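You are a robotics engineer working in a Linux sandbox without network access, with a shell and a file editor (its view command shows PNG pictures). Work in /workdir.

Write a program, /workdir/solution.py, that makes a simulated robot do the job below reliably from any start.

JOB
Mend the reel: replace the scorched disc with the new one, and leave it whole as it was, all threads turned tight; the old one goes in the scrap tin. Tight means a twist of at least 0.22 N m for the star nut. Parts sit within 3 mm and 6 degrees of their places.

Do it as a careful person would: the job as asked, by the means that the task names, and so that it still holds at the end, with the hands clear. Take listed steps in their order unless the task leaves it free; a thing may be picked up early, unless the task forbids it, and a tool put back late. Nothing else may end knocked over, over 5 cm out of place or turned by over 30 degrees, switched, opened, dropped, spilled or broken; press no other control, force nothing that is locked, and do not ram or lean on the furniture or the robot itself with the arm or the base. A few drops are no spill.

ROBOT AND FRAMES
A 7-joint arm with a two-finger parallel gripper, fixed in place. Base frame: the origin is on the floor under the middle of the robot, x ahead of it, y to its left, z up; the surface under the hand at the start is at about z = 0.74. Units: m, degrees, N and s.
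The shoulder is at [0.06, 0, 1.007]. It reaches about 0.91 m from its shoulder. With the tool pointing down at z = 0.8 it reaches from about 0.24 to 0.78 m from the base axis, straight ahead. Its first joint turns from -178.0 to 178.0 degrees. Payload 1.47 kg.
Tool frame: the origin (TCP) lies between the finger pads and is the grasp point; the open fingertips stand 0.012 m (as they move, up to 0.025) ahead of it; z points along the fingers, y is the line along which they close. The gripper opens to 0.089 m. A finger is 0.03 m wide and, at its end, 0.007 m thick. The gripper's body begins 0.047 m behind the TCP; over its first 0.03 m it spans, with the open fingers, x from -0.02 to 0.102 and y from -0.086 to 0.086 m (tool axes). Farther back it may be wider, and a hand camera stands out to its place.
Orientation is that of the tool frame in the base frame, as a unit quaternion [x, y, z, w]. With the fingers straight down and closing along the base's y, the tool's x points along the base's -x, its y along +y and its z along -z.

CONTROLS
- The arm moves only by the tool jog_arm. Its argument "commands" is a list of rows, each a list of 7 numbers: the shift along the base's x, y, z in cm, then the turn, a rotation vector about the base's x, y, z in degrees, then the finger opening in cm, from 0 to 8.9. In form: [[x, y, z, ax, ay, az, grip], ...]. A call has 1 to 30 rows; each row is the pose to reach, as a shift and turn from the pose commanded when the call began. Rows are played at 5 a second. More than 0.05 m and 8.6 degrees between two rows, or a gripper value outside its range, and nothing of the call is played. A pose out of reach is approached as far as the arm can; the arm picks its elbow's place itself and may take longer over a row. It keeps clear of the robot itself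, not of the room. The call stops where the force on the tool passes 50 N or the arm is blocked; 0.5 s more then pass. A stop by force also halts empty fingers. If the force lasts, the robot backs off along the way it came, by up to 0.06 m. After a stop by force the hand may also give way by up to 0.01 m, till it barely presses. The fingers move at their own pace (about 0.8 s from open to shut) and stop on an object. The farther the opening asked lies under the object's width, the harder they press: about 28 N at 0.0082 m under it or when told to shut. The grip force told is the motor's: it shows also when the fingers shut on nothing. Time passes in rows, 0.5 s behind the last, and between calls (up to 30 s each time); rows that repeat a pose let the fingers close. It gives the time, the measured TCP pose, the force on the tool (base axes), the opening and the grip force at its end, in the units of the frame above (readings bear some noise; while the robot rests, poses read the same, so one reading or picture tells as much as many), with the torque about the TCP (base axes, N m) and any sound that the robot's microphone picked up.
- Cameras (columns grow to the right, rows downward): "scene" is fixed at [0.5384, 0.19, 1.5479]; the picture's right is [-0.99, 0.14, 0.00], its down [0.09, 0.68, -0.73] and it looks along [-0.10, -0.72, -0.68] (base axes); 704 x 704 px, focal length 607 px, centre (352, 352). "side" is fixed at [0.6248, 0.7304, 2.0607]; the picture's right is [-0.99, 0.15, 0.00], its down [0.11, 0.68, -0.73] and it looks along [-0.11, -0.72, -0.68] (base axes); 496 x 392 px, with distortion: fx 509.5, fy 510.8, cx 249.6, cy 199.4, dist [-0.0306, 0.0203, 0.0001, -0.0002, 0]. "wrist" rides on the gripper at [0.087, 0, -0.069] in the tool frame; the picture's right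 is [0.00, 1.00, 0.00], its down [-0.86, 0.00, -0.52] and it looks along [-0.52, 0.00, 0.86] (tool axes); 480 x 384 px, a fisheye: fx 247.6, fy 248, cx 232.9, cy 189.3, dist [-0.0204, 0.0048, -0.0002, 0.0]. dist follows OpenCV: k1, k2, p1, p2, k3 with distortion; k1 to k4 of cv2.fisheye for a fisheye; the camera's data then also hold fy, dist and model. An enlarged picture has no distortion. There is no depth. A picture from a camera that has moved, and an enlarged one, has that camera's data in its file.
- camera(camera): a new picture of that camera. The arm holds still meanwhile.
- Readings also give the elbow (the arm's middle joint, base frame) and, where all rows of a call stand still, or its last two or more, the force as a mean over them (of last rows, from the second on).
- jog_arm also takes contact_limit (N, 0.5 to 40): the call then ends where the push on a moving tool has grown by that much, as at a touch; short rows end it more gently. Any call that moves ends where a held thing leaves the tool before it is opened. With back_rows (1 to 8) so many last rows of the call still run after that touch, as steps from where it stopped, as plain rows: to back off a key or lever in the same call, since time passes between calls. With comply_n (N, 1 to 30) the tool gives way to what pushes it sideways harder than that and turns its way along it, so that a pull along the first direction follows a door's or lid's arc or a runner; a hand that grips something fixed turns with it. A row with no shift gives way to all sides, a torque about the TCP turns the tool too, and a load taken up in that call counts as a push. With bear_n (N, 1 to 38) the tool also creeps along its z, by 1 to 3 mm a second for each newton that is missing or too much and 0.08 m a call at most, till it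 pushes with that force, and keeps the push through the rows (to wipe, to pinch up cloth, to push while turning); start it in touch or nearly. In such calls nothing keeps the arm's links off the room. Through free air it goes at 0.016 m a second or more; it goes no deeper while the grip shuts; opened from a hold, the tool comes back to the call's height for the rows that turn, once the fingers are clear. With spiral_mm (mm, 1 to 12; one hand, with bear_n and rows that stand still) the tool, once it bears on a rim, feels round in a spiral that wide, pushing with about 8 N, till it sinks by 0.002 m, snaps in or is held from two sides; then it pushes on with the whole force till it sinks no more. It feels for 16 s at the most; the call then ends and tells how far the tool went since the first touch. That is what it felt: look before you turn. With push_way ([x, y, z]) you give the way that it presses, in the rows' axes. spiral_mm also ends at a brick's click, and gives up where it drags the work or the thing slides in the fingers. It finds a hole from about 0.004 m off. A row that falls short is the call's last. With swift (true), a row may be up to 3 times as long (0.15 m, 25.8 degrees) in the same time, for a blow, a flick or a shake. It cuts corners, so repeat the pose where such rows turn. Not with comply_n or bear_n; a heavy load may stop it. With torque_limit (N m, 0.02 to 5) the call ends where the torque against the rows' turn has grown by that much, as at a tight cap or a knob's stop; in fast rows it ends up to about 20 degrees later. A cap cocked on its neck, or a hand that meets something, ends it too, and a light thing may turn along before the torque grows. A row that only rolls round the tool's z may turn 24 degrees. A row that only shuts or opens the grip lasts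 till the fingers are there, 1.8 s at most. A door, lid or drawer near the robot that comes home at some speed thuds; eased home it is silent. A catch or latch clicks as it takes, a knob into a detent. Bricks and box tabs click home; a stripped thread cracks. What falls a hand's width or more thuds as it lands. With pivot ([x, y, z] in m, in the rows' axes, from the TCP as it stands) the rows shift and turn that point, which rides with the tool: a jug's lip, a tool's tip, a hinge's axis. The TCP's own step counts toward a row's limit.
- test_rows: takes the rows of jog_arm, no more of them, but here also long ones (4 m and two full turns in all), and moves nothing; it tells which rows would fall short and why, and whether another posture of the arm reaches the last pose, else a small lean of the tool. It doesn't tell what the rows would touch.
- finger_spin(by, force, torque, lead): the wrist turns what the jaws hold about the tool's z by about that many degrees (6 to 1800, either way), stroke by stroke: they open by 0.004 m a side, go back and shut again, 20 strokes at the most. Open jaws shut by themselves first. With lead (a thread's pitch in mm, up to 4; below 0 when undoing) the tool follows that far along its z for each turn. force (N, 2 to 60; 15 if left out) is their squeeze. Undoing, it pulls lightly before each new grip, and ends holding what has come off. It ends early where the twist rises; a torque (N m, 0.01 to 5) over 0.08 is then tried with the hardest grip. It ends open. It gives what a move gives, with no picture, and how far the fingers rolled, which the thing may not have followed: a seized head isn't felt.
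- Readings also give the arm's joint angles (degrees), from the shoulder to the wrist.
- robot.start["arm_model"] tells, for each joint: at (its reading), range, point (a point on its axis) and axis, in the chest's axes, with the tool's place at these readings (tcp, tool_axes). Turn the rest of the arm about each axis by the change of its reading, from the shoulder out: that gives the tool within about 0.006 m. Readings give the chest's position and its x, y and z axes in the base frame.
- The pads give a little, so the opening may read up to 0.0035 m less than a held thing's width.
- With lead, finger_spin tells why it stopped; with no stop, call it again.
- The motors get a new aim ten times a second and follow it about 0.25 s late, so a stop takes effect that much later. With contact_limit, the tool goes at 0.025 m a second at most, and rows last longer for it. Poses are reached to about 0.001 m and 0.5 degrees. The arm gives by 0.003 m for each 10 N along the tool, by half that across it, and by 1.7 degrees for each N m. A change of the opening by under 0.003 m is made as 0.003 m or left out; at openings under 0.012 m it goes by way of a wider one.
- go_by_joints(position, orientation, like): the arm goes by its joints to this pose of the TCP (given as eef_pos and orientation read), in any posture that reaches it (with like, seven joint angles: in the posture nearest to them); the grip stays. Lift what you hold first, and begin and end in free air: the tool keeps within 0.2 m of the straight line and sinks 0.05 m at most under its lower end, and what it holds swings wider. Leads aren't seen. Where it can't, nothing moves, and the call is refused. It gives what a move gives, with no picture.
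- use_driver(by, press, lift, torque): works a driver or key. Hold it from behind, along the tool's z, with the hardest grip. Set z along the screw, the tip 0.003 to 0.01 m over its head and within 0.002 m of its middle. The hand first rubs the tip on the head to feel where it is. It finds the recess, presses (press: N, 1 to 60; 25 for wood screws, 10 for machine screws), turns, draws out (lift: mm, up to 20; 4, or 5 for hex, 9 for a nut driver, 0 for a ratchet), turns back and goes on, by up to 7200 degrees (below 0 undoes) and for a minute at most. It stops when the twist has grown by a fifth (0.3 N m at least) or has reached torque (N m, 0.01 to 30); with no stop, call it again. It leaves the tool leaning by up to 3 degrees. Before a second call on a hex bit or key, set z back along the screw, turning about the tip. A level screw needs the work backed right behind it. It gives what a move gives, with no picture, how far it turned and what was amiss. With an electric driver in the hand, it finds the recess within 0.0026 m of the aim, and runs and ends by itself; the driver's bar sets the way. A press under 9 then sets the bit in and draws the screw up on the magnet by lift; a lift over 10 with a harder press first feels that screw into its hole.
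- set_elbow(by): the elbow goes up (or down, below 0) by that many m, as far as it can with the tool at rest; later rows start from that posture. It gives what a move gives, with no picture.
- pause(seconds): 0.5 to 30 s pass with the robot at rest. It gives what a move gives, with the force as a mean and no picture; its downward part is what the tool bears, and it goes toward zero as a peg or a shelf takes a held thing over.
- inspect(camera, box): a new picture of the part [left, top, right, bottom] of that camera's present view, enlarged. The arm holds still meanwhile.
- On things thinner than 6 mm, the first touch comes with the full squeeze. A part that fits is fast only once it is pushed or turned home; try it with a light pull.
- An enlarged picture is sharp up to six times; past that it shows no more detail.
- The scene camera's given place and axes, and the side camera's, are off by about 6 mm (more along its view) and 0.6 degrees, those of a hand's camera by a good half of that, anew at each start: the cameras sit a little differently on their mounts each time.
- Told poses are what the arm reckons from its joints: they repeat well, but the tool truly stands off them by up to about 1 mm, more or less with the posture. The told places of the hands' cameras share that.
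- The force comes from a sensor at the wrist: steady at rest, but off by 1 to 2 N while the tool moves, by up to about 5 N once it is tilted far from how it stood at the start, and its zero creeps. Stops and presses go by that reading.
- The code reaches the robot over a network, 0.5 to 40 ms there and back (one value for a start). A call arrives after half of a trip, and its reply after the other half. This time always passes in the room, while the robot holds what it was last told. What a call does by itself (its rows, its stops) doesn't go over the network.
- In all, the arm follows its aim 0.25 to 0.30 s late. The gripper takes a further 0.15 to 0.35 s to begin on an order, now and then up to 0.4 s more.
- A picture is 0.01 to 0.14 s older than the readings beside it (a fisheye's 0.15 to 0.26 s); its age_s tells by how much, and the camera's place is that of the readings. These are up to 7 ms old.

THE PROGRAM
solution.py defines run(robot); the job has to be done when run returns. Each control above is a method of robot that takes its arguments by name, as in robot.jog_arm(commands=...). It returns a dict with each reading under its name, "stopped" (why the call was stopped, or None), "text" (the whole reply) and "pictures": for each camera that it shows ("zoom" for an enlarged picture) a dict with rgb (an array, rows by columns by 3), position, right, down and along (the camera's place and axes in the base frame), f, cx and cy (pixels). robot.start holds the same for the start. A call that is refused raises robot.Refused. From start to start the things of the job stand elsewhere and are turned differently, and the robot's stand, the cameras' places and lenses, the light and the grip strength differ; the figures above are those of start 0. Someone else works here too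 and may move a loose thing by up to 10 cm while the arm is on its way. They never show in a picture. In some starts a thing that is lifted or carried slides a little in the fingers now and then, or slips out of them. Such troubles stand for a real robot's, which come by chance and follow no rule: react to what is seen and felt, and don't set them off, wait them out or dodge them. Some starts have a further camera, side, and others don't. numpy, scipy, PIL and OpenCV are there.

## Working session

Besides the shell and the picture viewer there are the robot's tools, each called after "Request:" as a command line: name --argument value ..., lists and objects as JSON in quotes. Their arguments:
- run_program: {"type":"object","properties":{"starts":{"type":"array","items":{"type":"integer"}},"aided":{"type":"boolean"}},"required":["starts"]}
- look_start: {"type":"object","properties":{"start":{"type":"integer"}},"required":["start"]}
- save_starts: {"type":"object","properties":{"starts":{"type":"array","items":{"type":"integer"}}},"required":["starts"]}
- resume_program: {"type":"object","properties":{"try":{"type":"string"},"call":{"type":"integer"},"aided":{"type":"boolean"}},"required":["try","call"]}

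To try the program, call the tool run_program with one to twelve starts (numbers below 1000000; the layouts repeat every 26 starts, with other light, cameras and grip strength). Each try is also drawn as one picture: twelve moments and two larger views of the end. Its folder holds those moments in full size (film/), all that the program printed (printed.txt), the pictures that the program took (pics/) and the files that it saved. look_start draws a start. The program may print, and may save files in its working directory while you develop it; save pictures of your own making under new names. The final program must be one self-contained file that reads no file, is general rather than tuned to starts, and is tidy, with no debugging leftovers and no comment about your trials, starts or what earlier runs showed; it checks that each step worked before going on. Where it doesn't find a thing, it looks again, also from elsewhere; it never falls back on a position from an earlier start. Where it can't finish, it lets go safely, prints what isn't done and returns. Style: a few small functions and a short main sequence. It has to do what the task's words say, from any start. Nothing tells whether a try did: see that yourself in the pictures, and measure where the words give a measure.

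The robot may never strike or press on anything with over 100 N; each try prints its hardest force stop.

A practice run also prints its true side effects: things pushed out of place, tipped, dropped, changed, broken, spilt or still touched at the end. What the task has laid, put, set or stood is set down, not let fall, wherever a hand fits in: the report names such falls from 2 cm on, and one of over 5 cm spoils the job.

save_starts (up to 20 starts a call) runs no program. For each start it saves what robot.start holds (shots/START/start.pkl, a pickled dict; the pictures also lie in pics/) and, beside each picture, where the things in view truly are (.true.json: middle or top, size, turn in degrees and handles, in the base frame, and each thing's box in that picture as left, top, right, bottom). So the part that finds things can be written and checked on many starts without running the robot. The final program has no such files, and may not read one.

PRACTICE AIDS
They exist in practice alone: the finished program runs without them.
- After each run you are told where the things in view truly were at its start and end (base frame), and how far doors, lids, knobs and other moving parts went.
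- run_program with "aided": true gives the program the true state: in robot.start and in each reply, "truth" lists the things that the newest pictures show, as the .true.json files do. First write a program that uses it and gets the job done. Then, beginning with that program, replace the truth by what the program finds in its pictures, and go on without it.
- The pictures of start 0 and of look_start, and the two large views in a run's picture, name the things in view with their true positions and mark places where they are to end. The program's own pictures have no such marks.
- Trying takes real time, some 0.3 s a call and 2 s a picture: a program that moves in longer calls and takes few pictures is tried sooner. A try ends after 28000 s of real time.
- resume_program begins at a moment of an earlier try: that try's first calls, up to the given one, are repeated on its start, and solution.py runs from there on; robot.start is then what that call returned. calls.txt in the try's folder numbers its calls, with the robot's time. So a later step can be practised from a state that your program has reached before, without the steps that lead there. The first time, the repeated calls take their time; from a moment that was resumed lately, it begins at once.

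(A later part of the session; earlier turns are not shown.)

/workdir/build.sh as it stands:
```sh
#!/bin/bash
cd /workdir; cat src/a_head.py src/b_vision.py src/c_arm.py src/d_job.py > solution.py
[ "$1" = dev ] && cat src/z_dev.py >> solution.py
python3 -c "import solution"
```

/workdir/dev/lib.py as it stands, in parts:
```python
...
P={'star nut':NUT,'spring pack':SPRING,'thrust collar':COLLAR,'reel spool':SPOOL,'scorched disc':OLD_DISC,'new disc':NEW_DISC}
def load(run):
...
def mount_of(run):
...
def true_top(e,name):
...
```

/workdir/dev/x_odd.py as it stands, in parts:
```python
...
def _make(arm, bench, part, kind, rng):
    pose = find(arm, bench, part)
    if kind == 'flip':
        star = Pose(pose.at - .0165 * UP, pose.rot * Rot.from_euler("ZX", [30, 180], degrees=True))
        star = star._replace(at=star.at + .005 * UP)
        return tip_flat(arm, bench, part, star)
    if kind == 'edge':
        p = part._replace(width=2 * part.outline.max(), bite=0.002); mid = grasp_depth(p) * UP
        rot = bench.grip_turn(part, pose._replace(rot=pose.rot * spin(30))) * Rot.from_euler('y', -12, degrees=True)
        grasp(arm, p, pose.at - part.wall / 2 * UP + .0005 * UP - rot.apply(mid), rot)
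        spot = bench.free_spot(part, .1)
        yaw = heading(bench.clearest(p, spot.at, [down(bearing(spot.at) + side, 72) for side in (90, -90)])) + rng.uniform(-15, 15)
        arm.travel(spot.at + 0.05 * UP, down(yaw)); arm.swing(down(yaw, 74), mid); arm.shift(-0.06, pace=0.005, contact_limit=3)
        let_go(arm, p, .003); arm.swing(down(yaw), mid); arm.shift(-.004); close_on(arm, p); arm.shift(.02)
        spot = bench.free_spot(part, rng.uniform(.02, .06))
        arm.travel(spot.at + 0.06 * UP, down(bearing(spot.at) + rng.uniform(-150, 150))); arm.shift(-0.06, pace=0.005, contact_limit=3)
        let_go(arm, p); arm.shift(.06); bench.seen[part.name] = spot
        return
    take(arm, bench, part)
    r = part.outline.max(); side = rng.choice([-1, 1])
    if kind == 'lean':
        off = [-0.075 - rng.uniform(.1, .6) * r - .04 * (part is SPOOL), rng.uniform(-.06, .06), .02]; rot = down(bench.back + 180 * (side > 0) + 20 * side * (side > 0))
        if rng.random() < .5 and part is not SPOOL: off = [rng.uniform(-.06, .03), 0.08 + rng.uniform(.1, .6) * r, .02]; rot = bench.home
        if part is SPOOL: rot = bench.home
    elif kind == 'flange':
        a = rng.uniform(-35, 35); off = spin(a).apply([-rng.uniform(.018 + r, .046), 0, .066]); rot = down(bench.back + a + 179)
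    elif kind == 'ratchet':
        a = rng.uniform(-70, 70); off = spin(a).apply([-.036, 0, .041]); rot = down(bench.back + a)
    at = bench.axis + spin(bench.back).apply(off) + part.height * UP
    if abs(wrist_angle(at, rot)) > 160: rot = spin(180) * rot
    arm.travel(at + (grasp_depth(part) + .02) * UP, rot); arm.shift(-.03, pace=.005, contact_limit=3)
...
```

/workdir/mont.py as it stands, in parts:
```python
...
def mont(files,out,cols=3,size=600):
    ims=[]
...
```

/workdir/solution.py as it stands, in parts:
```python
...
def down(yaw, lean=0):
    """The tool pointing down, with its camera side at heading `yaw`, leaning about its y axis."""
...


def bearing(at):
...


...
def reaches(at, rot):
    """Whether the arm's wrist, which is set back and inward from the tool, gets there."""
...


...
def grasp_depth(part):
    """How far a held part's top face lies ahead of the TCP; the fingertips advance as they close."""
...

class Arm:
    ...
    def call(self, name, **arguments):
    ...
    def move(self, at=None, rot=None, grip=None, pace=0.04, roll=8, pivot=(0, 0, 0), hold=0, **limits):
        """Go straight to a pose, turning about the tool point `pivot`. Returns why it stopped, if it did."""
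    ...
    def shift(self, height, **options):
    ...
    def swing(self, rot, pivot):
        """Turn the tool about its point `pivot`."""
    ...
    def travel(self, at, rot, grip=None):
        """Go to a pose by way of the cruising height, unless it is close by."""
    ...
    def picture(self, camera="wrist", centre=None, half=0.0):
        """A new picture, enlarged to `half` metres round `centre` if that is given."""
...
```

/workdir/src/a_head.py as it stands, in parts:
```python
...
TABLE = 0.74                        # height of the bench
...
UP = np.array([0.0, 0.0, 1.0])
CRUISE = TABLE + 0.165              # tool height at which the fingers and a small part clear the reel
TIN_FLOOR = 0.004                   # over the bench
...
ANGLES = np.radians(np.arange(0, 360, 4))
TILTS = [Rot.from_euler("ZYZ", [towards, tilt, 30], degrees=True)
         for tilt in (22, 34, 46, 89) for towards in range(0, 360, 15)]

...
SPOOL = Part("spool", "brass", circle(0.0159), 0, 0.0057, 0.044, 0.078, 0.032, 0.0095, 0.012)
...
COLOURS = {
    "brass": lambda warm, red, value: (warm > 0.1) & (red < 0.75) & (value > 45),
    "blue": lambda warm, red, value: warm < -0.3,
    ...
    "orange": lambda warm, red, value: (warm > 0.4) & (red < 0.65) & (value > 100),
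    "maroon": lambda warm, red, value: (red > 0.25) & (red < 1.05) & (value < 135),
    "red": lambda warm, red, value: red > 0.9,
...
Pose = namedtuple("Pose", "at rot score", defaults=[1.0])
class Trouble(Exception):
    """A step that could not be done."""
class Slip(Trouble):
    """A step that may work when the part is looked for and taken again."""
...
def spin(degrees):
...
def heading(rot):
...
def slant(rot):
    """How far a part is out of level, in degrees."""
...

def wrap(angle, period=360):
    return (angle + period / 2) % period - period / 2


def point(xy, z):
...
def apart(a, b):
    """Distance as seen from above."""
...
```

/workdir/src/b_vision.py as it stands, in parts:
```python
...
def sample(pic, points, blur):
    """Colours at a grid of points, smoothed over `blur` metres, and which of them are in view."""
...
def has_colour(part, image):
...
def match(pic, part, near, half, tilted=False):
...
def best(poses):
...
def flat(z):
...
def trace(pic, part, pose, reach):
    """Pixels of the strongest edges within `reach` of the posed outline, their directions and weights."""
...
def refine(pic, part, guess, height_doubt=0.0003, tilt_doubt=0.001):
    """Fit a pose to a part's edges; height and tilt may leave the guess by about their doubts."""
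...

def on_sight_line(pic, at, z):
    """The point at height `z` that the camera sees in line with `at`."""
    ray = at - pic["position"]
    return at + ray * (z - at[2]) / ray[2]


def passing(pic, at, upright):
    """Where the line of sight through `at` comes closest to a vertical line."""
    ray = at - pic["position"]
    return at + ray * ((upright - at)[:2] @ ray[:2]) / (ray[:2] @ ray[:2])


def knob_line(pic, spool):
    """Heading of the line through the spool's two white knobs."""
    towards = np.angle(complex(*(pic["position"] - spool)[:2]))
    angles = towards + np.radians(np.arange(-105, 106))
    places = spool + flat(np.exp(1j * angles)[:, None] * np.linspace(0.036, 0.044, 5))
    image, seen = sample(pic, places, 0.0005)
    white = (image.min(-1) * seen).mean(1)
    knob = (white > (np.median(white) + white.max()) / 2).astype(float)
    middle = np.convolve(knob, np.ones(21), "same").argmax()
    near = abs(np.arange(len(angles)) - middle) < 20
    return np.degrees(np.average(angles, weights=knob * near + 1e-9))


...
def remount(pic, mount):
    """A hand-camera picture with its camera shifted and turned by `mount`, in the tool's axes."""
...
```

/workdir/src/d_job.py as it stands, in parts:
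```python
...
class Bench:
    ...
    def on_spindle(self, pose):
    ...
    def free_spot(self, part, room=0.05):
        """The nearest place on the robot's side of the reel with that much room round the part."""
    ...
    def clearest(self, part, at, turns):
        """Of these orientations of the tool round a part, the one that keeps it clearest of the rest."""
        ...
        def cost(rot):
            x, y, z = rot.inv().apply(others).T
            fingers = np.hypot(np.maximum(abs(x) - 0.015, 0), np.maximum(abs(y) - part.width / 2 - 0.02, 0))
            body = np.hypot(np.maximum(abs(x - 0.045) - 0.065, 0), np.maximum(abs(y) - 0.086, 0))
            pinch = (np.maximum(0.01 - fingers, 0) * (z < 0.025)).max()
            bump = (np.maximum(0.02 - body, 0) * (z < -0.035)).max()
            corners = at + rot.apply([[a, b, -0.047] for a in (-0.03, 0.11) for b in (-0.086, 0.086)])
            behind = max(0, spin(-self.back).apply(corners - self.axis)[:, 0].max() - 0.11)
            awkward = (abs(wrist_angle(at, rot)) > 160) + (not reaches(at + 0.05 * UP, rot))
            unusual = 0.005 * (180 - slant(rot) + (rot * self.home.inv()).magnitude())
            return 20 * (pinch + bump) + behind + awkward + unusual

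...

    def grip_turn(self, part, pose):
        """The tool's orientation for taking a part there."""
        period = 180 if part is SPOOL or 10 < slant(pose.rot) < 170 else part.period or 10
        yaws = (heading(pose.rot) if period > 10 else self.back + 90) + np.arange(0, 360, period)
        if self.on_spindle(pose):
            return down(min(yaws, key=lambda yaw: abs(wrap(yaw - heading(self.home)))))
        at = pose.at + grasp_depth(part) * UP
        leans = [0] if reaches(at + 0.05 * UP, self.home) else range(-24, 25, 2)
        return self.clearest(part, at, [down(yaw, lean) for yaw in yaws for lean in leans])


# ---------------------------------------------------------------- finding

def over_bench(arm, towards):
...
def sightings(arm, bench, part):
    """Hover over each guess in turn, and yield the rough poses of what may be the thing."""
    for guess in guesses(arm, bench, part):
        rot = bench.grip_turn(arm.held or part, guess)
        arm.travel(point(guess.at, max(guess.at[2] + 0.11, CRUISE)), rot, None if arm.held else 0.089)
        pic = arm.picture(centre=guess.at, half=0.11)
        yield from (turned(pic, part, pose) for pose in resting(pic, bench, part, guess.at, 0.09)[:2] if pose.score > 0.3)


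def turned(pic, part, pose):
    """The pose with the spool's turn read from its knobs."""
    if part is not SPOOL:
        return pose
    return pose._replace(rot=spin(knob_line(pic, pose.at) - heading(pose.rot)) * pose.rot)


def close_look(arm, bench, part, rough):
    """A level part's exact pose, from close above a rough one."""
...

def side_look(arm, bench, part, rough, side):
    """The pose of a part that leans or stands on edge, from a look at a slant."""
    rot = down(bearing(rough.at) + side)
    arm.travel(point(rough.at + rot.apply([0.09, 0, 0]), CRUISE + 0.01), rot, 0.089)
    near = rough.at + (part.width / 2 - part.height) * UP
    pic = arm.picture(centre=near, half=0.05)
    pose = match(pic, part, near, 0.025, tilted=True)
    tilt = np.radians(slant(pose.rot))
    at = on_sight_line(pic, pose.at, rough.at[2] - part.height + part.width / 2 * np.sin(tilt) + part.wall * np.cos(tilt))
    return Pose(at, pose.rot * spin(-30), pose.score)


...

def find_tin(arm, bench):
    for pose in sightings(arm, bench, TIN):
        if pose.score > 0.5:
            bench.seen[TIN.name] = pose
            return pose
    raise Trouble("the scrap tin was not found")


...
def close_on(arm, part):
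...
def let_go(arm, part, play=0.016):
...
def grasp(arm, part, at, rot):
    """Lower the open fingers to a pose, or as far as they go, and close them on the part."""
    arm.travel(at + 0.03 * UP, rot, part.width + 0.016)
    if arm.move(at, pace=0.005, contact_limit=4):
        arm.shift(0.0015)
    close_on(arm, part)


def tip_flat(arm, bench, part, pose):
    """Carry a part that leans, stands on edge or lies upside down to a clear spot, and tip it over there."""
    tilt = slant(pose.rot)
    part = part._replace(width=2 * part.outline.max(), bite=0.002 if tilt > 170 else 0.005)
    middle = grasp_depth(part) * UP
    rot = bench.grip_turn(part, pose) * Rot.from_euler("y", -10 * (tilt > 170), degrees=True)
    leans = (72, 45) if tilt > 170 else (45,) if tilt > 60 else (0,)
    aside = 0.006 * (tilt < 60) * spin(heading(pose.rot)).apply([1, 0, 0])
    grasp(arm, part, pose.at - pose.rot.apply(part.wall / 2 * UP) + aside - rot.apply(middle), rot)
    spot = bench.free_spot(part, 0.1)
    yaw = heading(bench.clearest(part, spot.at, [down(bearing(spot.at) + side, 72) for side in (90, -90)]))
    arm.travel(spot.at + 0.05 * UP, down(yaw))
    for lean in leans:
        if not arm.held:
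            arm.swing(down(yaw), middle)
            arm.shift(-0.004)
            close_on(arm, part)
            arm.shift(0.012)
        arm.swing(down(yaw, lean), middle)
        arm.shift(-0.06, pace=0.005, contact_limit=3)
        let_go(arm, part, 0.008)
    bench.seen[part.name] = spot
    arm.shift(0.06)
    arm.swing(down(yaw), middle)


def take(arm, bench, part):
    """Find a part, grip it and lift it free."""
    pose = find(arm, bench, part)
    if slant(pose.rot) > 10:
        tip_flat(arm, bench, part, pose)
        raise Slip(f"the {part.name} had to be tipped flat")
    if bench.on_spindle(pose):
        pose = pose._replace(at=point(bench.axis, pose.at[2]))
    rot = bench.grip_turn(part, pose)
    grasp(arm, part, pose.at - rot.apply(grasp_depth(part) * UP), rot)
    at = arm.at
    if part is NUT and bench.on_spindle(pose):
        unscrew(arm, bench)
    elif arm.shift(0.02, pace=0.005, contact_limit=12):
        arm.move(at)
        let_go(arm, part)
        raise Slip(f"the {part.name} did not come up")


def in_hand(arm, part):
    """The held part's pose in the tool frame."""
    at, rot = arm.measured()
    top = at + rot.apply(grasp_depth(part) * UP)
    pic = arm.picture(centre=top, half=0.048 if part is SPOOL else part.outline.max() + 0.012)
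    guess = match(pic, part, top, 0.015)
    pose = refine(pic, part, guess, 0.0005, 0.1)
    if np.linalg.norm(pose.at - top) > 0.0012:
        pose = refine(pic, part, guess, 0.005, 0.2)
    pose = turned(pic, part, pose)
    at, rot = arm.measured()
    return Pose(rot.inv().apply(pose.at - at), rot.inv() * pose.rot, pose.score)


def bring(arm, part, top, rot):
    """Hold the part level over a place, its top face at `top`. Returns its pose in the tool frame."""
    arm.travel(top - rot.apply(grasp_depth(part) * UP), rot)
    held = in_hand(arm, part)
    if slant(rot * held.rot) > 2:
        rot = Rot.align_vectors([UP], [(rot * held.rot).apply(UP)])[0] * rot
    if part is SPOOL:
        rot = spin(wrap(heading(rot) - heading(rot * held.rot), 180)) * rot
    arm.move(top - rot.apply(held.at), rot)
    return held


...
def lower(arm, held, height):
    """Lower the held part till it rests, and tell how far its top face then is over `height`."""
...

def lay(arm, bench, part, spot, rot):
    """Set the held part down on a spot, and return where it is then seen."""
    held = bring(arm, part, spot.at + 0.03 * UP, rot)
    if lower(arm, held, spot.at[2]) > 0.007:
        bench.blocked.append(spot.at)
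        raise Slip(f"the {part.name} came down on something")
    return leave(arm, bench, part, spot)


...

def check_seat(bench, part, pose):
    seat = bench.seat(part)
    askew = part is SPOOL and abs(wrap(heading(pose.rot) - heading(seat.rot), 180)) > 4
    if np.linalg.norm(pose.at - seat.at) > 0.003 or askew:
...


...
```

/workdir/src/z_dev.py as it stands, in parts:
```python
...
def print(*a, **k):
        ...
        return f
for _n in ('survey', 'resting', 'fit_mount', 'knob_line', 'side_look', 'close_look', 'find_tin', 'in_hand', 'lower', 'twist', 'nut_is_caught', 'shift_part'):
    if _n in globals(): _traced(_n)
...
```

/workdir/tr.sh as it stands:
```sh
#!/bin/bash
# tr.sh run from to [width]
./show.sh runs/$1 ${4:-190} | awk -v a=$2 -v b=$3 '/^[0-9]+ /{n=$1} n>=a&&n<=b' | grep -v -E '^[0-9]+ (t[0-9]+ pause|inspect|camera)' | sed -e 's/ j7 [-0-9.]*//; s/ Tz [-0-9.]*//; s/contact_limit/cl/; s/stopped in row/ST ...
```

```bash
cd /workdir; python3 - <<'E'
p='src/a_head.py'; s=open(p).read()
s=s.replace("(22, 34, 46, 89)","(16, 30, 45, 89)")
open(p,'w').write(s)
p='src/b_vision.py'; s=open(p).read()
a=s.index('def on_sight_line('); b=s.index('def passing(')
s=s[:a]+'''def crossing(pics, points, weights):
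    """Where the lines of sight through these points meet."""
    rays = [(at - pic["position"]) / np.linalg.norm(at - pic["position"]) for pic, at in zip(pics, points)]
    across = [weight * (1.01 * np.eye(3) - np.outer(ray, ray)) for ray, weight in zip(rays, weights)]
    return np.linalg.solve(sum(across), sum(matrix @ at for matrix, at in zip(across, points)))


'''+s[b:]
open(p,'w').write(s)
E
cat > dev/s7.py <<'E'
exec(open('/workdir/dev/lib.py').read())
run='019_start1'; L=load(run); m=mount_of(run); txt=open(f'runs/{run}/trace.txt').read().split('\n')
grp=[]; 
for l in txt:
    g=re.match(r'(\d+) inspect',l)
    if g: n=int(g.group(1))
    g=re.match(r'   > side_look \(([a-z ]+),Pose\(\[([^\]]*)\].*,(-?\d+)\) ->',l)
    if g:
        grp.append(n)
        if len(grp)==4:
            name=g.group(1); part=P[name]; near=np.array(g.group(2).split(),float)/1000+.008*UP
            pics=[remount(L[k]['pic'],m) for k in grp]; poses=[match(p,part,near,.025,True) for p in pics]
            t=[true_top(L[k],name)[1] for k in grp]; t=[x for x in t if x]
            b=best(poses); mids=[p.at-p.rot.apply(part.wall/2*UP) for p in poses]
            print(grp[0],name[:5],[('%.2f'%p.score,round(slant(p.rot))) for p in poses],t and t[0]['tilt'],*[np.round(1000*(crossing(pics,mids,[(p.score/b.score)**e for p in poses])-(t[0]['centre'] if t else 0)),0) for e in (4,8)])
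            grp=[]
    if n>1100 if 'n' in dir() else 0: break
D=pickle.load(open('dev/D.pkl','rb')); S={}
for d in D:
    if d['kind']=='in_hand': S.setdefault(d['name'],[]).append(match(d['pic'],P[d['name']],d['top'],.015).score)
for k,v in S.items(): print(k,np.sort(v))
E
python3 dev/s7.py; ./tr.sh 019_start1 979 984 170
```

```text
542 scorc [('0.76', 89), ('0.75', 89), ('0.49', 45), ('0.78', 89)] 90 [ 1. -1.  2.] [ 1. -1.  2.]
631 scorc [('0.84', 45), ('0.73', 45), ('0.50', 30), ('0.40', 30)] 54 [ 2. -2. -2.] [ 2. -1. -0.]
722 scorc [('0.77', 30), ('0.78', 16), ('0.87', 16), ('0.77', 30)] 23 [ 1. -1.  1.] [ 1. -1.  1.]
758 scorc [('0.09', 45), ('0.24', 45), ('0.06', 45), ('0.07', 45)] 0 [37. -7.  4.] [35. -4.  9.]
845 new d [('0.72', 89), ('0.58', 89), ('0.65', 45), ('0.76', 89)] 90 [ 1. -3.  1.] [ 1. -3.  2.]
934 new d [('0.60', 45), ('0.78', 45), ('0.63', 45), ('0.57', 45)] 58 [ 2. -1.  2.] [ 2. -1.  2.]
964 new d [('0.71', 45), ('0.71', 45), ('0.89', 45), ('0.88', 45)] 41 [ 2. -1.  2.] [ 2. -1.  2.]
996 new d [('0.45', 30), ('0.34', 30), ('0.52', 30), ('0.57', 30)] 41 [-54.  56.  33.] [-53.  52.  37.]
1029 new d [('0.75', 45), ('0.74', 45), ('0.88', 45), ('0.89', 45)] 41 [ 2. -1.  3.] [ 2. -1.  3.]
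1061 new d [('0.43', 30), ('0.36', 30), ('0.52', 30), ('0.57', 30)] 41 [-55.  58.  31.] [-53.  54.  35.]
star nut [0.74 0.74 0.74 0.76 0.77 0.82 0.83 0.83 0.84 0.84 0.86 0.86 0.88 0.89 0.9 ]
spring pack [0.72 0.74 0.76 0.76 0.77 0.79 0.8  0.8  0.82 0.82 0.82 0.82 0.83 0.83 0.84]
thrust collar [0.67 0.7  0.75 0.75 0.81 0.81 0.82 0.82 0.85 0.86 0.86 0.87 0.91 0.92 0.92]
reel spool [0.91 0.91 0.91 0.91 0.92 0.92 0.93 0.94 0.94 0.95 0.95 0.95 0.96 0.96 0.97]
scorched disc [0.23 0.43 0.48 0.67 0.68 0.7  0.75 0.81]
new disc [0.56 0.57 0.58 0.58 0.6  0.61 0.63 0.64]
979 t1279 {rows: 10, last: [-3.36, 8.98, -1.0, 0, 0, 72.86, 5.98]} p [569.2 163.5 904.6] yaw 0.1 F [-0.4, -0.8, -0.5] o 0.06  
980 t1281 {rows: 3, last: [0, 0, -9.72, 0, 0, 0, 5.98]} p [569.4 164.  807.8] yaw 0.0 F [-0.2, -0.9, -0.4] o 0.06  
981 t1282 {cl: 4, rows: 7, last: [0, 0, -3.0, 0, 0, 0, 5.98]} p [569.2 163.8 794.5] yaw 0.0 F [0.4, -1.0, 0.0] o 0.06 CONTACT row 6
      T reel spool [0.517, 0.217, 0.786] yaw -99.0 tilt 23 [0.734, 0.838]
      T star nut [0.5, 0.218, 0.76] yaw -158.0 tilt 90 [0.731, 0.788]
982 t1283 {rows: 1, last: [0, 0, 0.15, 0, 0, 0, 5.98]} p [568.7 163.9 795.5] yaw 0.0 F [-0.3, -0.7, -0.6] o 0.06  
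983 t1285 {rows: 2, last: [0, 0, 0, 0, 0, 0, 3.38]} p [568.8 164.  796. ] yaw 0.0 F [-0.16, -0.59, 0.22] o 0.0338  
984 t1286 {rows: 1, last: [0, 0, 0, 0, 0, 0, 5.98]} p [568.7 163.6 795.8] yaw 0.0 F [-0.26, -0.69, -0.23] o 0.06  
the fingers missed the new disc; trying again
```

```bash
cd /workdir; cat > dev/s8.py <<'E'
exec(open('/workdir/dev/lib.py').read())
D=pickle.load(open('dev/D.pkl','rb')); ims=[]
for d in D:
    if d['kind']=='in_hand' and 'disc' in d['name']:
        part=P[d['name']]; g=match(d['pic'],part,d['top'],.015); r=refine(d['pic'],part,g,.0005,.1)
        image,_=sample(d['pic'],d['top']+flat(.014*np.exp(1j*ANGLES))[None],.0005)
        print(d['run'],d['name'],'%.2f'%g.score,(r.at-d['top'])*1000,'%.1f %.2f'%(slant(r.rot),r.score),image.mean((0,1)),has_colour(part,image).mean())
        if d['run'][-1] in '0345': ims.append(np.ascontiguousarray(d['pic']['rgb'][...,::-1]))
mont(ims,'pics/m.png',4,330)
E
python3 dev/s8.py
```

```text
015_start0 scorched disc 0.43 [-9.16  7.04 -0.11] 1.2 0.47 [49.69 26.2   6.13] 0.8777777777777778
015_start0 new disc 0.64 [ 0.94  0.21 -0.25] 0.2 0.58 [152.81  98.95  32.74] 1.0
015_start3 scorched disc 0.70 [ 0.39  0.74 -0.31] 1.1 0.51 [30.83 16.05  4.  ] 0.9333333333333333
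015_start3 new disc 0.58 [ 0.9   1.   -0.26] 1.0 0.73 [115.21  79.2   29.14] 0.8444444444444444
015_start4 scorched disc 0.68 [ 0.3   0.38 -0.06] 0.2 0.74 [32.32 18.48  7.35] 0.8666666666666667
015_start4 new disc 0.56 [ 0.26  0.39 -0.26] 0.7 0.73 [109.78  71.45  18.83] 0.8333333333333334
015_start5 scorched disc 0.48 [ 0.43 -0.84 -0.28] 0.5 0.58 [29.98 13.88  3.81] 0.3111111111111111
015_start5 new disc 0.60 [-0.26 -0.16 -0.24] 0.8 0.68 [116.01  76.2   22.39] 0.9222222222222223
015_start6 scorched disc 0.81 [ 0.76  0.32 -0.16] 0.7 0.62 [46.25 30.73 19.17] 0.9777777777777777
015_start6 new disc 0.57 [ 0.9   0.1  -0.29] 1.1 0.71 [146.77  96.68  37.65] 1.0
015_start7 scorched disc 0.75 [-1.29  0.79 -0.24] 0.4 0.63 [36.46 18.45 10.71] 0.7
015_start7 new disc 0.63 [-0.48  0.26 -0.32] 0.4 0.78 [128.51  88.47  38.79] 1.0
015_start8 scorched disc 0.67 [-0.07 -1.31 -0.22] 0.2 0.68 [33.48 19.35  7.43] 1.0
015_start8 new disc 0.61 [ 0.34  0.24 -0.34] 0.5 0.56 [116.84  78.11  24.13] 0.8888888888888888
015_start9 scorched disc 0.23 [-1.8   1.72 -0.31] 2.8 0.50 [35.11 15.07  3.32] 0.044444444444444446
015_start9 new disc 0.58 [ 0.41  0.88 -0.27] 1.0 0.66 [121.59  78.87  29.28] 0.9333333333333333
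```

View /workdir/pics/m.png

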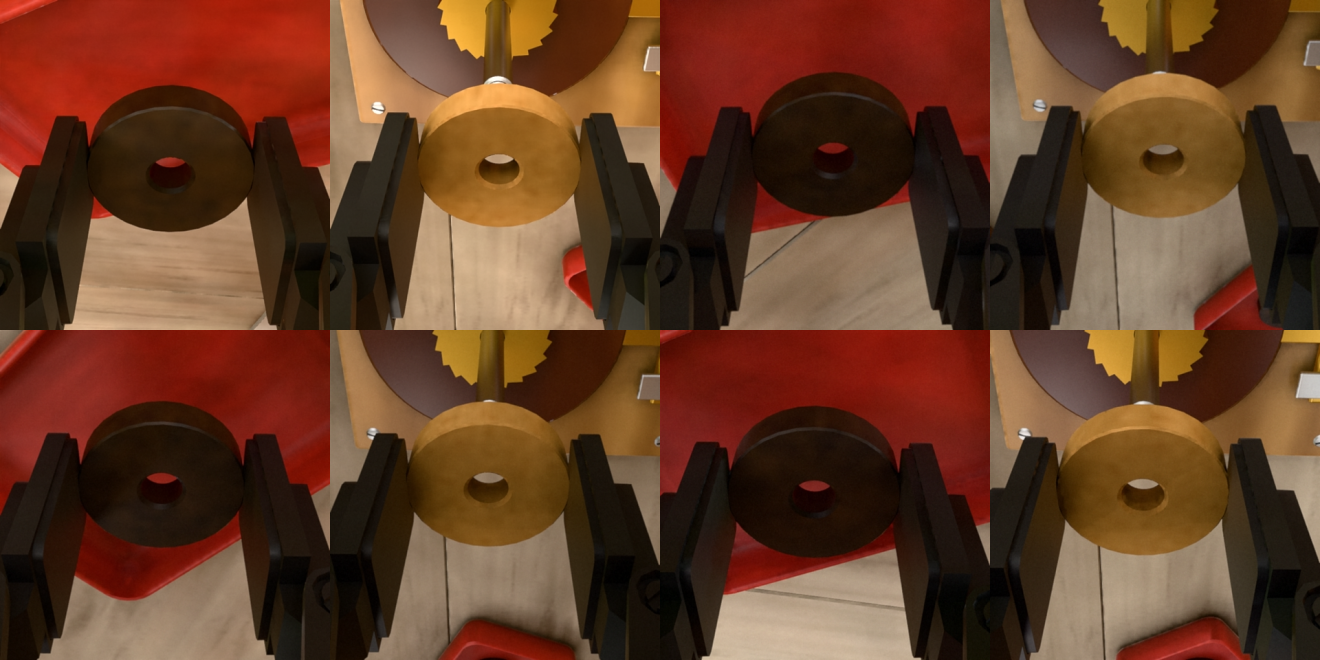

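```bash
cd /workdir; cat > dev/s9.py <<'E'
exec(open('/workdir/dev/lib.py').read())
import matplotlib
E
python3 -c "import matplotlib" 2>&1 | tail -1; cat > dev/s9.py <<'E'
exec(open('/workdir/dev/lib.py').read())
def top_of(t,name): c=t['centre']; return np.array([c[0],c[1],t['foot_top_z'][1]-(0.012 if name=='reel spool' else 0)])
S={}
def add(key,pic,top,r):
    image,seen=sample(pic,top+flat(r*np.exp(1j*ANGLES))[None],.0005)
    if seen.mean()<.9: return
    R,G,B=np.median(image[0],0)+5; S.setdefault(key,[]).append((np.log(R/B),np.log(R/G),max(R,G,B)-5))
for d in pickle.load(open('dev/D.pkl','rb')):
    p=P[d['name']]
    if d['kind']=='in_hand' or apart(d['top'],d['p'])<.04: add((d['name'],d['kind']),d['pic'],d['top'],(p.bore+p.outline.min())/2)
for d in pickle.load(open('dev/looks.pkl','rb')):
    if d['name']=='tin': continue
    p=P[d['name']]; top=top_of(d['state'][d['name']],d['name'])
    if apart(top,d['p'])<.03:
        pic={**d['pic'],'rgb':cv2.imdecode(d['pic']['rgb'],1)}; add((d['name'],'look'),pic,top,(p.bore+p.outline.min())/2)
        if p is SPOOL: add(('flange','look'),pic,top-.012*UP,.03)
for k,v in sorted(S.items()):
    v=np.array(v); print(k,len(v),'warm',np.percentile(v[:,0],[0,50,100]),'red',np.percentile(v[:,1],[0,50,100]),'value',np.percentile(v[:,2],[0,50,100]))
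for k in (('scorched disc','look'),('new disc','look')): print(k,[(round(float(a),1),int(c)) for a,b,c in sorted(S[k],key=lambda x:x[2])])
E
python3 dev/s9.py
```

```text
ModuleNotFoundError: No module named 'matplotlib'
('flange', 'look') 59 warm [0.58 1.13 1.87] red [0.43 0.64 0.82] value [58.05 70.77 96.84]
('new disc', 'in_hand') 8 warm [1.15 1.38 1.51] red [0.36 0.4  0.42] value [112.79 120.47 151.57]
('new disc', 'look') 56 warm [0.8  1.14 1.59] red [0.21 0.37 0.54] value [138.97 172.85 240.56]
('reel spool', 'in_hand') 15 warm [0.82 1.27 1.65] red [0.15 0.29 0.33] value [133.13 186.71 254.69]
('reel spool', 'look') 84 warm [0.93 1.6  2.49] red [0.18 0.31 0.5 ] value [125.03 163.49 254.76]
('scorched disc', 'in_hand') 8 warm [0.79 1.29 1.64] red [0.37 0.52 0.69] value [30.27 33.56 50.16]
('scorched disc', 'look') 36 warm [0.29 0.78 1.36] red [0.17 0.35 0.55] value [41.82 51.46 77.48]
('spring pack', 'in_hand') 15 warm [-2.   -1.66 -1.37] red [-1.27 -0.93 -0.72] value [ 82.16 109.7  134.25]
('spring pack', 'look') 77 warm [-2.1  -1.54 -1.08] red [-1.36 -0.88 -0.53] value [ 62.73 108.47 168.58]
('star nut', 'in_hand') 15 warm [0.87 1.15 3.08] red [0.25 0.3  0.6 ] value [121.62 197.22 254.56]
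('star nut', 'look') 150 warm [1.03 2.56 3.33] red [0.19 0.45 0.67] value [116.52 145.32 243.39]
('thrust collar', 'in_hand') 15 warm [-0.06  0.04  0.14] red [-0.01  0.04  0.06] value [134.45 178.5  229.13]
('thrust collar', 'look') 78 warm [-0.08  0.11  0.47] red [-0.09  0.06  0.24] value [107.7  164.26 236.09]
('scorched disc', 'look') [(0.7, 41), (0.5, 42), (0.8, 43), (0.8, 43), (1.0, 43), (0.6, 44), (0.9, 44), (0.8, 44), (0.5, 46), (0.6, 48), (0.9, 48), (0.7, 49), (0.5, 49), (0.8, 50), (0.9, 50), (1.2, 50), (1.3, 50), (0.6, 51), (1.0, 51), (0.7, 52), (0.6, 54), (0.3, 55), (0.6, 55), (1.2, 55), (1.1, 56), (0.6, 56), (0.8, 57), (0.4, 58), (1.3, 64), (0.9, 65), (0.8, 66), (1.4, 67), (0.6, 67), (1.2, 70), (0.7, 71), (0.7, 77)]
('new disc', 'look') [(1.3, 138), (1.2, 140), (1.3, 141), (1.2, 142), (1.2, 145), (1.2, 149), (1.2, 149), (1.2, 150), (1.2, 151), (1.2, 154), (1.1, 155), (1.2, 156), (1.1, 157), (1.2, 164), (1.2, 164), (1.1, 166), (0.9, 166), (1.0, 167), (1.1, 167), (1.1, 168), (1.0, 168), (1.0, 170), (1.1, 170), (1.0, 171), (1.6, 171), (0.9, 171), (0.9, 172), (1.0, 172), (1.1, 172), (1.2, 173), (1.1, 173), (0.9, 174), (0.9, 174), (1.2, 175), (1.0, 175), (1.1, 176), (1.1, 182), (1.1, 183), (1.0, 184), (1.1, 191), (1.0, 191), (1.2, 192), (1.0, 193), (1.0, 194), (0.8, 197), (1.2, 199), (1.5, 202), (1.0, 207), (1.3, 207), (1.0, 211), (1.0, 211), (1.2, 218), (1.3, 220), (1.1, 233), (1.1, 236), (1.1, 240)]
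```

```bash
cd /workdir; python3 - <<'E'
p='src/a_head.py'; s=open(p).read()
a=s.index('    "brass": lambda'); b=s.index('    "maroon": lambda')
s=s[:a]+'''    "brass": lambda warm, red, value: (warm > 0.3) & (red < 0.85) & (value > 60),
    "blue": lambda warm, red, value: warm < -0.3,
    "steel": lambda warm, red, value: (abs(warm) < 0.65) & (value > 60),
    "dark": lambda warm, red, value: (warm > -0.3) & (red < 0.8) & (value < 120),
    "orange": lambda warm, red, value: (warm > 0.45) & (red < 0.75) & (value > 85),
'''+s[b:]
s=s.replace('''def wrap(''','''def tilt_of(rot):
    """The shortest turn that gives a level part this slant."""
    return Rot.align_vectors([rot.apply(UP)], [UP])[0]


def wrap(''')
open(p,'w').write(s)

p='src/d_job.py'; s=open(p).read()
a=s.index('    def grip_turn('); b=s.index('# ---------------------------------------------------------------- finding')
s=s[:a]+'''    def grip_turn(self, part, pose):
        """The tool's orientation for taking a part there; along its axis if it only leans."""
        period = 180 if part is SPOOL or 60 < slant(pose.rot) < 120 else part.period or 10
        tilt = tilt_of(pose.rot) if slant(pose.rot) < 60 else Rot.identity()
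        yaws = heading(tilt.inv() * pose.rot if period > 10 else self.home) + np.arange(0, 360, period)
        if self.on_spindle(pose):
            return down(min(yaws, key=lambda yaw: abs(wrap(yaw - heading(self.home)))))
        at = pose.at + tilt.apply(grasp_depth(part) * UP)
        leans = [0] if reaches(at + 0.05 * UP, self.home) else range(-24, 25, 2)
        return self.clearest(part, at, [tilt * down(yaw, lean) for yaw in yaws for lean in leans])


'''+s[b:]
s=s.replace('''            awkward = (abs(''','''            low = max(0, TABLE + 0.02 - corners[:, 2].min())
            awkward = (abs(''').replace("return 20 * (pinch + bump) + behind","return 20 * (pinch + bump + low) + behind")

a=s.index('def side_look('); b=s.index('def find_tin(')
s=s[:a]+'''def side_looks(arm, bench, part, rough):
    """The pose of a part that leans or stands on edge, from looks at a slant from four sides."""
    near, pics = rough.at + 0.008 * UP, []
    for side in (90, 135, -135, -90):
        rot = down(bench.back + side)
        arm.travel(point(near + rot.apply([0.09, 0, 0]), CRUISE + 0.01), rot, 0.089)
        pics.append(arm.picture(centre=near, half=0.06))
    poses = [match(pic, part, near, 0.025, tilted=True) for pic in pics]
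    middle = crossing(pics, [pose.at - pose.rot.apply(part.wall / 2 * UP) for pose in poses],
                      [pose.score ** 8 + 1e-9 for pose in poses])
    pic, pose = max(zip(pics, poses), key=lambda pair: pair[1].score)
    rot = pose.rot * spin(-30) if slant(pose.rot) > 60 else pose.rot
    return turned(pic, part, Pose(middle + rot.apply(part.wall / 2 * UP), rot, pose.score))


def find(arm, bench, part):
    """Hover over a part, wherever and however it now lies, and return its pose."""
    for rough in sightings(arm, bench, part):
        pose = close_look(arm, bench, part, rough)
        if 0.25 < pose.score < 0.72 and not bench.on_spindle(rough):
            tilted = side_looks(arm, bench, part, rough)
            pose = tilted if tilted.score > max(0.65, pose.score) else pose
        if pose.score > 0.45:
            bench.seen[part.name] = pose
            return pose
    raise Trouble(f"the {part.name} was not found")


'''+s[b:]
s=s.replace('''    return pose._replace(rot=spin(knob_line(pic, pose.at) - heading(pose.rot)) * pose.rot)''','''    return pose._replace(rot=tilt_of(pose.rot) * spin(knob_line(pic, pose.at, tilt_of(pose.rot))))''')
s=s.replace("rot = bench.grip_turn(arm.held or part, guess)","rot = bench.grip_turn(arm.held or part, guess._replace(rot=spin(heading(guess.rot))))")
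s=s.replace("    arm.travel(at + 0.03 * UP, rot, part.width + 0.016)","    arm.travel(at - rot.apply(0.03 * UP), rot, part.width + 0.016)")

a=s.index('def tip_flat('); b=s.index('    if bench.on_spindle(pose):\n        pose = pose._replace')
s=s[:a]+'''def tip_flat(arm, bench, part, pose):
    """Carry a part that stands on edge or lies upside down to a clear spot, and tip it over there."""
    start, leans, bite = (-12, (70, 45), 0.0015) if slant(pose.rot) > 120 else (0, (45,), 0.005)
    part = part._replace(width=2 * part.outline.max(), bite=bite)
    middle, rot = grasp_depth(part) * UP, bench.grip_turn(part, pose) * Rot.from_euler("y", start, degrees=True)
    grasp(arm, part, pose.at - pose.rot.apply(part.wall / 2 * UP) - rot.apply(middle), rot)
    spot = bench.free_spot(part, 0.1)
    turns = [down(bearing(spot.at) + side, 70) for side in (90, -90)]
    yaw = heading(bench.clearest(part, spot.at + 0.02 * UP, turns))
    arm.travel(spot.at + 0.05 * UP, down(yaw))
    for lean in leans:
        if not arm.held:
            arm.swing(down(yaw), middle)
            arm.shift(-0.004)
            close_on(arm, part)
            arm.shift(0.012)
        arm.swing(down(yaw, lean), middle)
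        arm.shift(-0.06, pace=0.005, contact_limit=3)
        let_go(arm, part, 0.008)
    bench.seen[part.name] = spot
    arm.shift(0.06)


def take(arm, bench, part):
    """Find a part, grip it and lift it free."""
    pose = find(arm, bench, part)
    if slant(pose.rot) > 60:
        tip_flat(arm, bench, part, pose)
        raise Slip(f"the {part.name} had to be tipped over")
'''+s[b:]

s=s.replace('''    guess = match(pic, part, top, 0.015)
''','''    guess = match(pic, part, top, 0.005)
    if guess.score < 0.45:
        guess = match(pic, part, top, 0.015)
''')
s=s.replace('''    if slant(rot * held.rot) > 2:
        rot = Rot.align_vectors([UP], [(rot * held.rot).apply(UP)])[0] * rot''','''    if 2 < slant(rot * held.rot) < 20:
        rot = tilt_of(rot * held.rot).inv() * rot''')

a=s.index('def lay('); b=s.index('def check_seat(')
s=s[:a]+'''def lands(arm, part, spot, rot):
    """Lower the held part onto a spot, and tell whether it got all the way down."""
    return lower(arm, bring(arm, part, spot.at + 0.03 * UP, rot), spot.at[2]) < 0.007


def leave(arm, bench, part, place):
    """Let go of a part that rests at its place, and return where it is then seen."""
    let_go(arm, part)
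    bench.seen[part.name] = place._replace(rot=spin(heading(arm.rot)))
    arm.travel(point(arm.at, max(CRUISE, arm.at[2] + 0.04)), arm.rot)
    return find(arm, bench, part)


def park(arm, bench, part):
    """Set the held part down on the bench, trying another spot if it comes down on something."""
    for _ in range(3):
        spot = bench.free_spot(part)
        if lands(arm, part, spot, bench.home):
            break
        bench.blocked.append(spot.at)
    if bench.on_spindle(leave(arm, bench, part, spot)):
        raise Slip(f"the {part.name} is still on the spindle")


def scrap(arm, bench, part):
    spot = Pose(point(find_tin(arm, bench).at, TABLE + TIN_FLOOR + part.height), spin(0))
    if not lands(arm, part, spot, bench.grip_turn(part, spot)):
        raise Slip(f"the {part.name} did not go down into the tin")
    pose, tin = leave(arm, bench, part, spot), find_tin(arm, bench)
    if (abs(tin.rot.inv().apply(pose.at - tin.at)[:2]) > [0.045, 0.03]).any() or pose.at[2] > spot.at[2] + 0.008:
        raise Slip(f"the {part.name} is not in the tin")


'''+s[b:]
open(p,'w').write(s)

p='src/b_vision.py'; s=open(p).read()
s=s.replace("def knob_line(pic, spool):","def knob_line(pic, spool, tilt=Rot.identity()):")
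s=s.replace("    places = spool + flat(np.exp(1j * angles)[:, None] * np.linspace(0.036, 0.044, 5))","    places = spool + flat(np.exp(1j * angles)[:, None] * np.linspace(0.036, 0.044, 5)) @ tilt.as_matrix().T")
open(p,'w').write(s)
p='src/z_dev.py'; s=open(p).read()
s=s.replace("'knob_line', 'side_look',","'side_looks',")
open(p,'w').write(s)

p='dev/x_odd.py'; s=open(p).read()
a=s.index("        arm.travel(spot.at + 0.05 * UP, down(yaw)); arm.swing"); b=s.index("        return\n    take(")
s=s[:a]+'''        yaw += rng.uniform(-10, 10)
        arm.travel(spot.at + 0.05 * UP, down(yaw)); arm.swing(down(yaw, 69), mid); arm.shift(-0.06, pace=0.005, contact_limit=2)
        let_go(arm, p, .008); arm.call('pause', seconds=1); arm.move(arm.at - arm.rot.apply(.03 * UP)); arm.shift(.06); bench.seen[part.name] = spot
'''+s[b:]
s=s.replace("rot = bench.grip_turn(part, pose._replace(rot=pose.rot * spin(30))) * Rot.from_euler('y', -12, degrees=True)","rot = bench.grip_turn(part, pose._replace(rot=pose.rot * spin(30))) * Rot.from_euler('y', -15, degrees=True)")
s=s.replace("- part.wall / 2 * UP + .0005 * UP -","- part.wall / 2 * UP + .001 * UP -")
s=s.replace("rng.uniform(.1, .6) * r - .04 * (part is SPOOL)","rng.uniform(.15, .8) * r - .03 * (part is SPOOL)").replace("0.08 + rng.uniform(.1, .6) * r","0.08 + rng.uniform(.15, .8) * r")
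s=s.replace("        if rng.random() < .5 and part is not SPOOL","        if rng.random() < .5 and part is not SPOOL")
open(p,'w').write(s)
E
./build.sh dev; cat dev/x_odd.py >> solution.py; python3 -c "import solution"
```

```text
(no output)
```

Request:
run_program --starts '[4,20]' --aided true

```text
start 4: the program ran to its end; ended at 2539 s after 1834 calls; force stops 0; side effects: none; picture: runs/020_start4/film.png
truly, at the start (base frame, m): new disc middle [0.664, 0.108, 0.745], turned 79.0 degrees; reel spool middle [0.66, 0.25, 0.802], turned -90.0 degrees; thrust collar middle [0.66, 0.25, 0.823], turned -90.0 degrees; spring pack middle [0.66, 0.25, 0.834], turned -90.0 degrees; star nut middle [0.66, 0.25, 0.849], turned -90.0 degrees; scrap top [0.665, -0.085, 0.744], turned -115.0 degrees
truly, at the end (base frame, m): brass ratchet middle [0.66, 0.25, 0.776], turned -90.0 degrees; new disc middle [0.441, 0.274, 0.745], turned 95.0 degrees; reel spool middle [0.485, 0.117, 0.768], turned -80.0 degrees; thrust collar middle [0.571, 0.245, 0.756], turned -90.0 degrees; spring pack middle [0.515, 0.181, 0.752], turned 109.0 degrees; star nut middle [0.462, 0.243, 0.76], turned 29.0 degrees; scorched disc middle [0.627, 0.349, 0.756], turned -52.0 degrees; scrap top [0.665, -0.085, 0.744], turned -115.0 degrees; scrap tin middle [0.665, -0.085, 0.751], turned -115.0 degrees; leaflet middle [0.892, 0.255, 0.873], turned -87.0 degrees
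be tipped over; trying again
136 - 191 star nut flip [-196.   -5.    8.] tilt 180 => [-150.    1.    8.] tilt 0
277 the fingers missed the star nut; trying again
308 the fingers missed the star nut; trying again
339 the fingers missed the star nut; trying again
401 the fingers missed the star nut; trying again
430 the fingers missed the star nut; trying again
461 the fingers missed the star nut; trying again
490 the fingers missed the star nut; trying again
519 the fingers missed the star nut; trying again
519 FAILED star nut edge the star nut could not be put in place [-198.   -2.   20.] tilt 90
561 FAILED spring pack edge the hand had no room to lean [-188.    7.   50.] tilt 21
650 the thrust collar had to be tipped over; trying again
612 - 676 thrust collar edge [-113.  185.   16.] tilt 90 => [-149.   81.    5.] tilt 0
735 the fingers missed the thrust collar; trying again
766 the fingers missed the thrust collar; trying again
797 the fingers missed the thrust collar; trying again
828 the fingers missed the thrust collar; trying again
859 the fingers missed the thrust collar; trying again
890 the fingers missed the thrust collar; trying again
921 the fingers missed the thrust collar; trying again
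952 the fingers missed the thrust collar; trying again
952 FAILED thrust collar lean the thrust collar could not be put in place [-89.  -3.  16.] tilt 90
1004 - 1069 spool lean [-113.  -29.   57.] tilt 6 => [-178. -130.   28.] tilt 0
1177 the scorched disc had to be tipped over; trying again
1117 - 1203 scorched disc edge [-283.   17.   22.] tilt 90 => [-218.   31.    5.] tilt 0
1261 the fingers missed the scorched disc; trying again
1293 the fingers missed the scorched disc; trying again
1325 the fingers missed the scorched disc; trying again
1357 the fingers missed the scorched disc; trying again
1389 the fingers missed the scorched disc; trying again
1421 the fingers missed the scorched disc; trying again
1453 the fingers missed the scorched disc; trying again
1485 the fingers missed the scorched disc; trying again
1485 FAILED scorched disc lean the scorched disc could not be put in place [-17.  88.  20.] tilt 51
1632 the new disc had to be tipped over; trying again
1512 - 1658 new disc edge [-280.   20.   22.] tilt 90 => [-219.   30.    5.] tilt 0
1715 the fingers missed the new disc; trying again
1683 - 1760 new disc lean [28. 89. 19.] tilt 44 => [-220.   28.    5.] tilt 0
1785 - 1833 new disc ratchet [-31. -19.  41.] tilt 24 => [-218.   28.    5.] tilt 0

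start 20: the program ran to its end; ended at 647 s after 467 calls; force stops 0; side effects: none; picture: runs/020_start20/film.png
truly, at the start (base frame, m): new disc middle [0.691, -0.047, 0.745], turned 66.0 degrees; reel spool middle [0.66, 0.1, 0.802], turned -90.0 degrees; thrust collar middle [0.66, 0.1, 0.823], turned -90.0 degrees; spring pack middle [0.66, 0.1, 0.834], turned -90.0 degrees; star nut middle [0.66, 0.1, 0.849], turned -90.0 degrees; scrap top [0.525, -0.072, 0.744], turned 156.0 degrees; scrap tin middle [0.525, -0.072, 0.751], turned 156.0 degrees
truly, at the end (base frame, m): new disc middle [0.691, -0.047, 0.745], turned 66.0 degrees; reel spool middle [0.66, 0.1, 0.802], turned -89.0 degrees; thrust collar middle [0.661, 0.1, 0.823], turned -86.0 degrees; spring pack middle [0.631, 0.084, 0.813], turned -114.0 degrees; star nut middle [0.463, 0.108, 0.76], turned 13.0 degrees; scrap top [0.525, -0.072, 0.744], turned 155.0 degrees; scrap tin middle [0.525, -0.072, 0.751], turned 155.0 degrees; leaflet middle [0.937, 0.046, 0.873], turned -91.0 degrees
130 FAILED star nut flip the fingers missed the star nut [-197.    9.   20.] tilt 90
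217 the spring pack had to be tipped over; trying again
179 - 254 spring pack edge [-19. 204.  12.] tilt 90 => [ 48. 122.   7.] tilt 0
291 the fingers missed the spring pack; trying again
302 the fingers missed the spring pack; trying again
317 the fingers missed the spring pack; trying again
328 the fingers missed the spring pack; trying again
341 the fingers missed the spring pack; trying again
354 the fingers missed the spring pack; trying again
365 the fingers missed the spring pack; trying again
376 the fingers missed the spring pack; trying again
376 FAILED spring pack flange the spring pack could not be put in place [-29. -16.  73.] tilt 0
390 the fingers missed the thrust collar; trying again
401 the fingers missed the thrust collar; trying again
412 the fingers missed the thrust collar; trying again
423 the fingers missed the thrust collar; trying again
434 the fingers missed the thrust collar; trying again
445 the fingers missed the thrust collar; trying again
456 the fingers missed the thrust collar; trying again
467 the fingers missed the thrust collar; trying again
Traceback (most recent call last):
  File "solution.py", line 1003, in run
    _run(_Proxy(robot))
    ~~~~^^^^^^^^^^^^^^^
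  File "solution.py", line 1058, in _job
    if part is not NEW_DISC: shift_part(arm, bench, part, park)
                             ~~~~~~~~~~^^^^^^^^^^^^^^^^^^^^^^^^
  File "solution.py", line 973, in g
    r = f(*a, **k)
  File "solution.py", line 923, in shift_part
    raise Trouble(f"the {part.name} could not be put in place")
<run_path>.Trouble: the thrust collar could not be put in place
```

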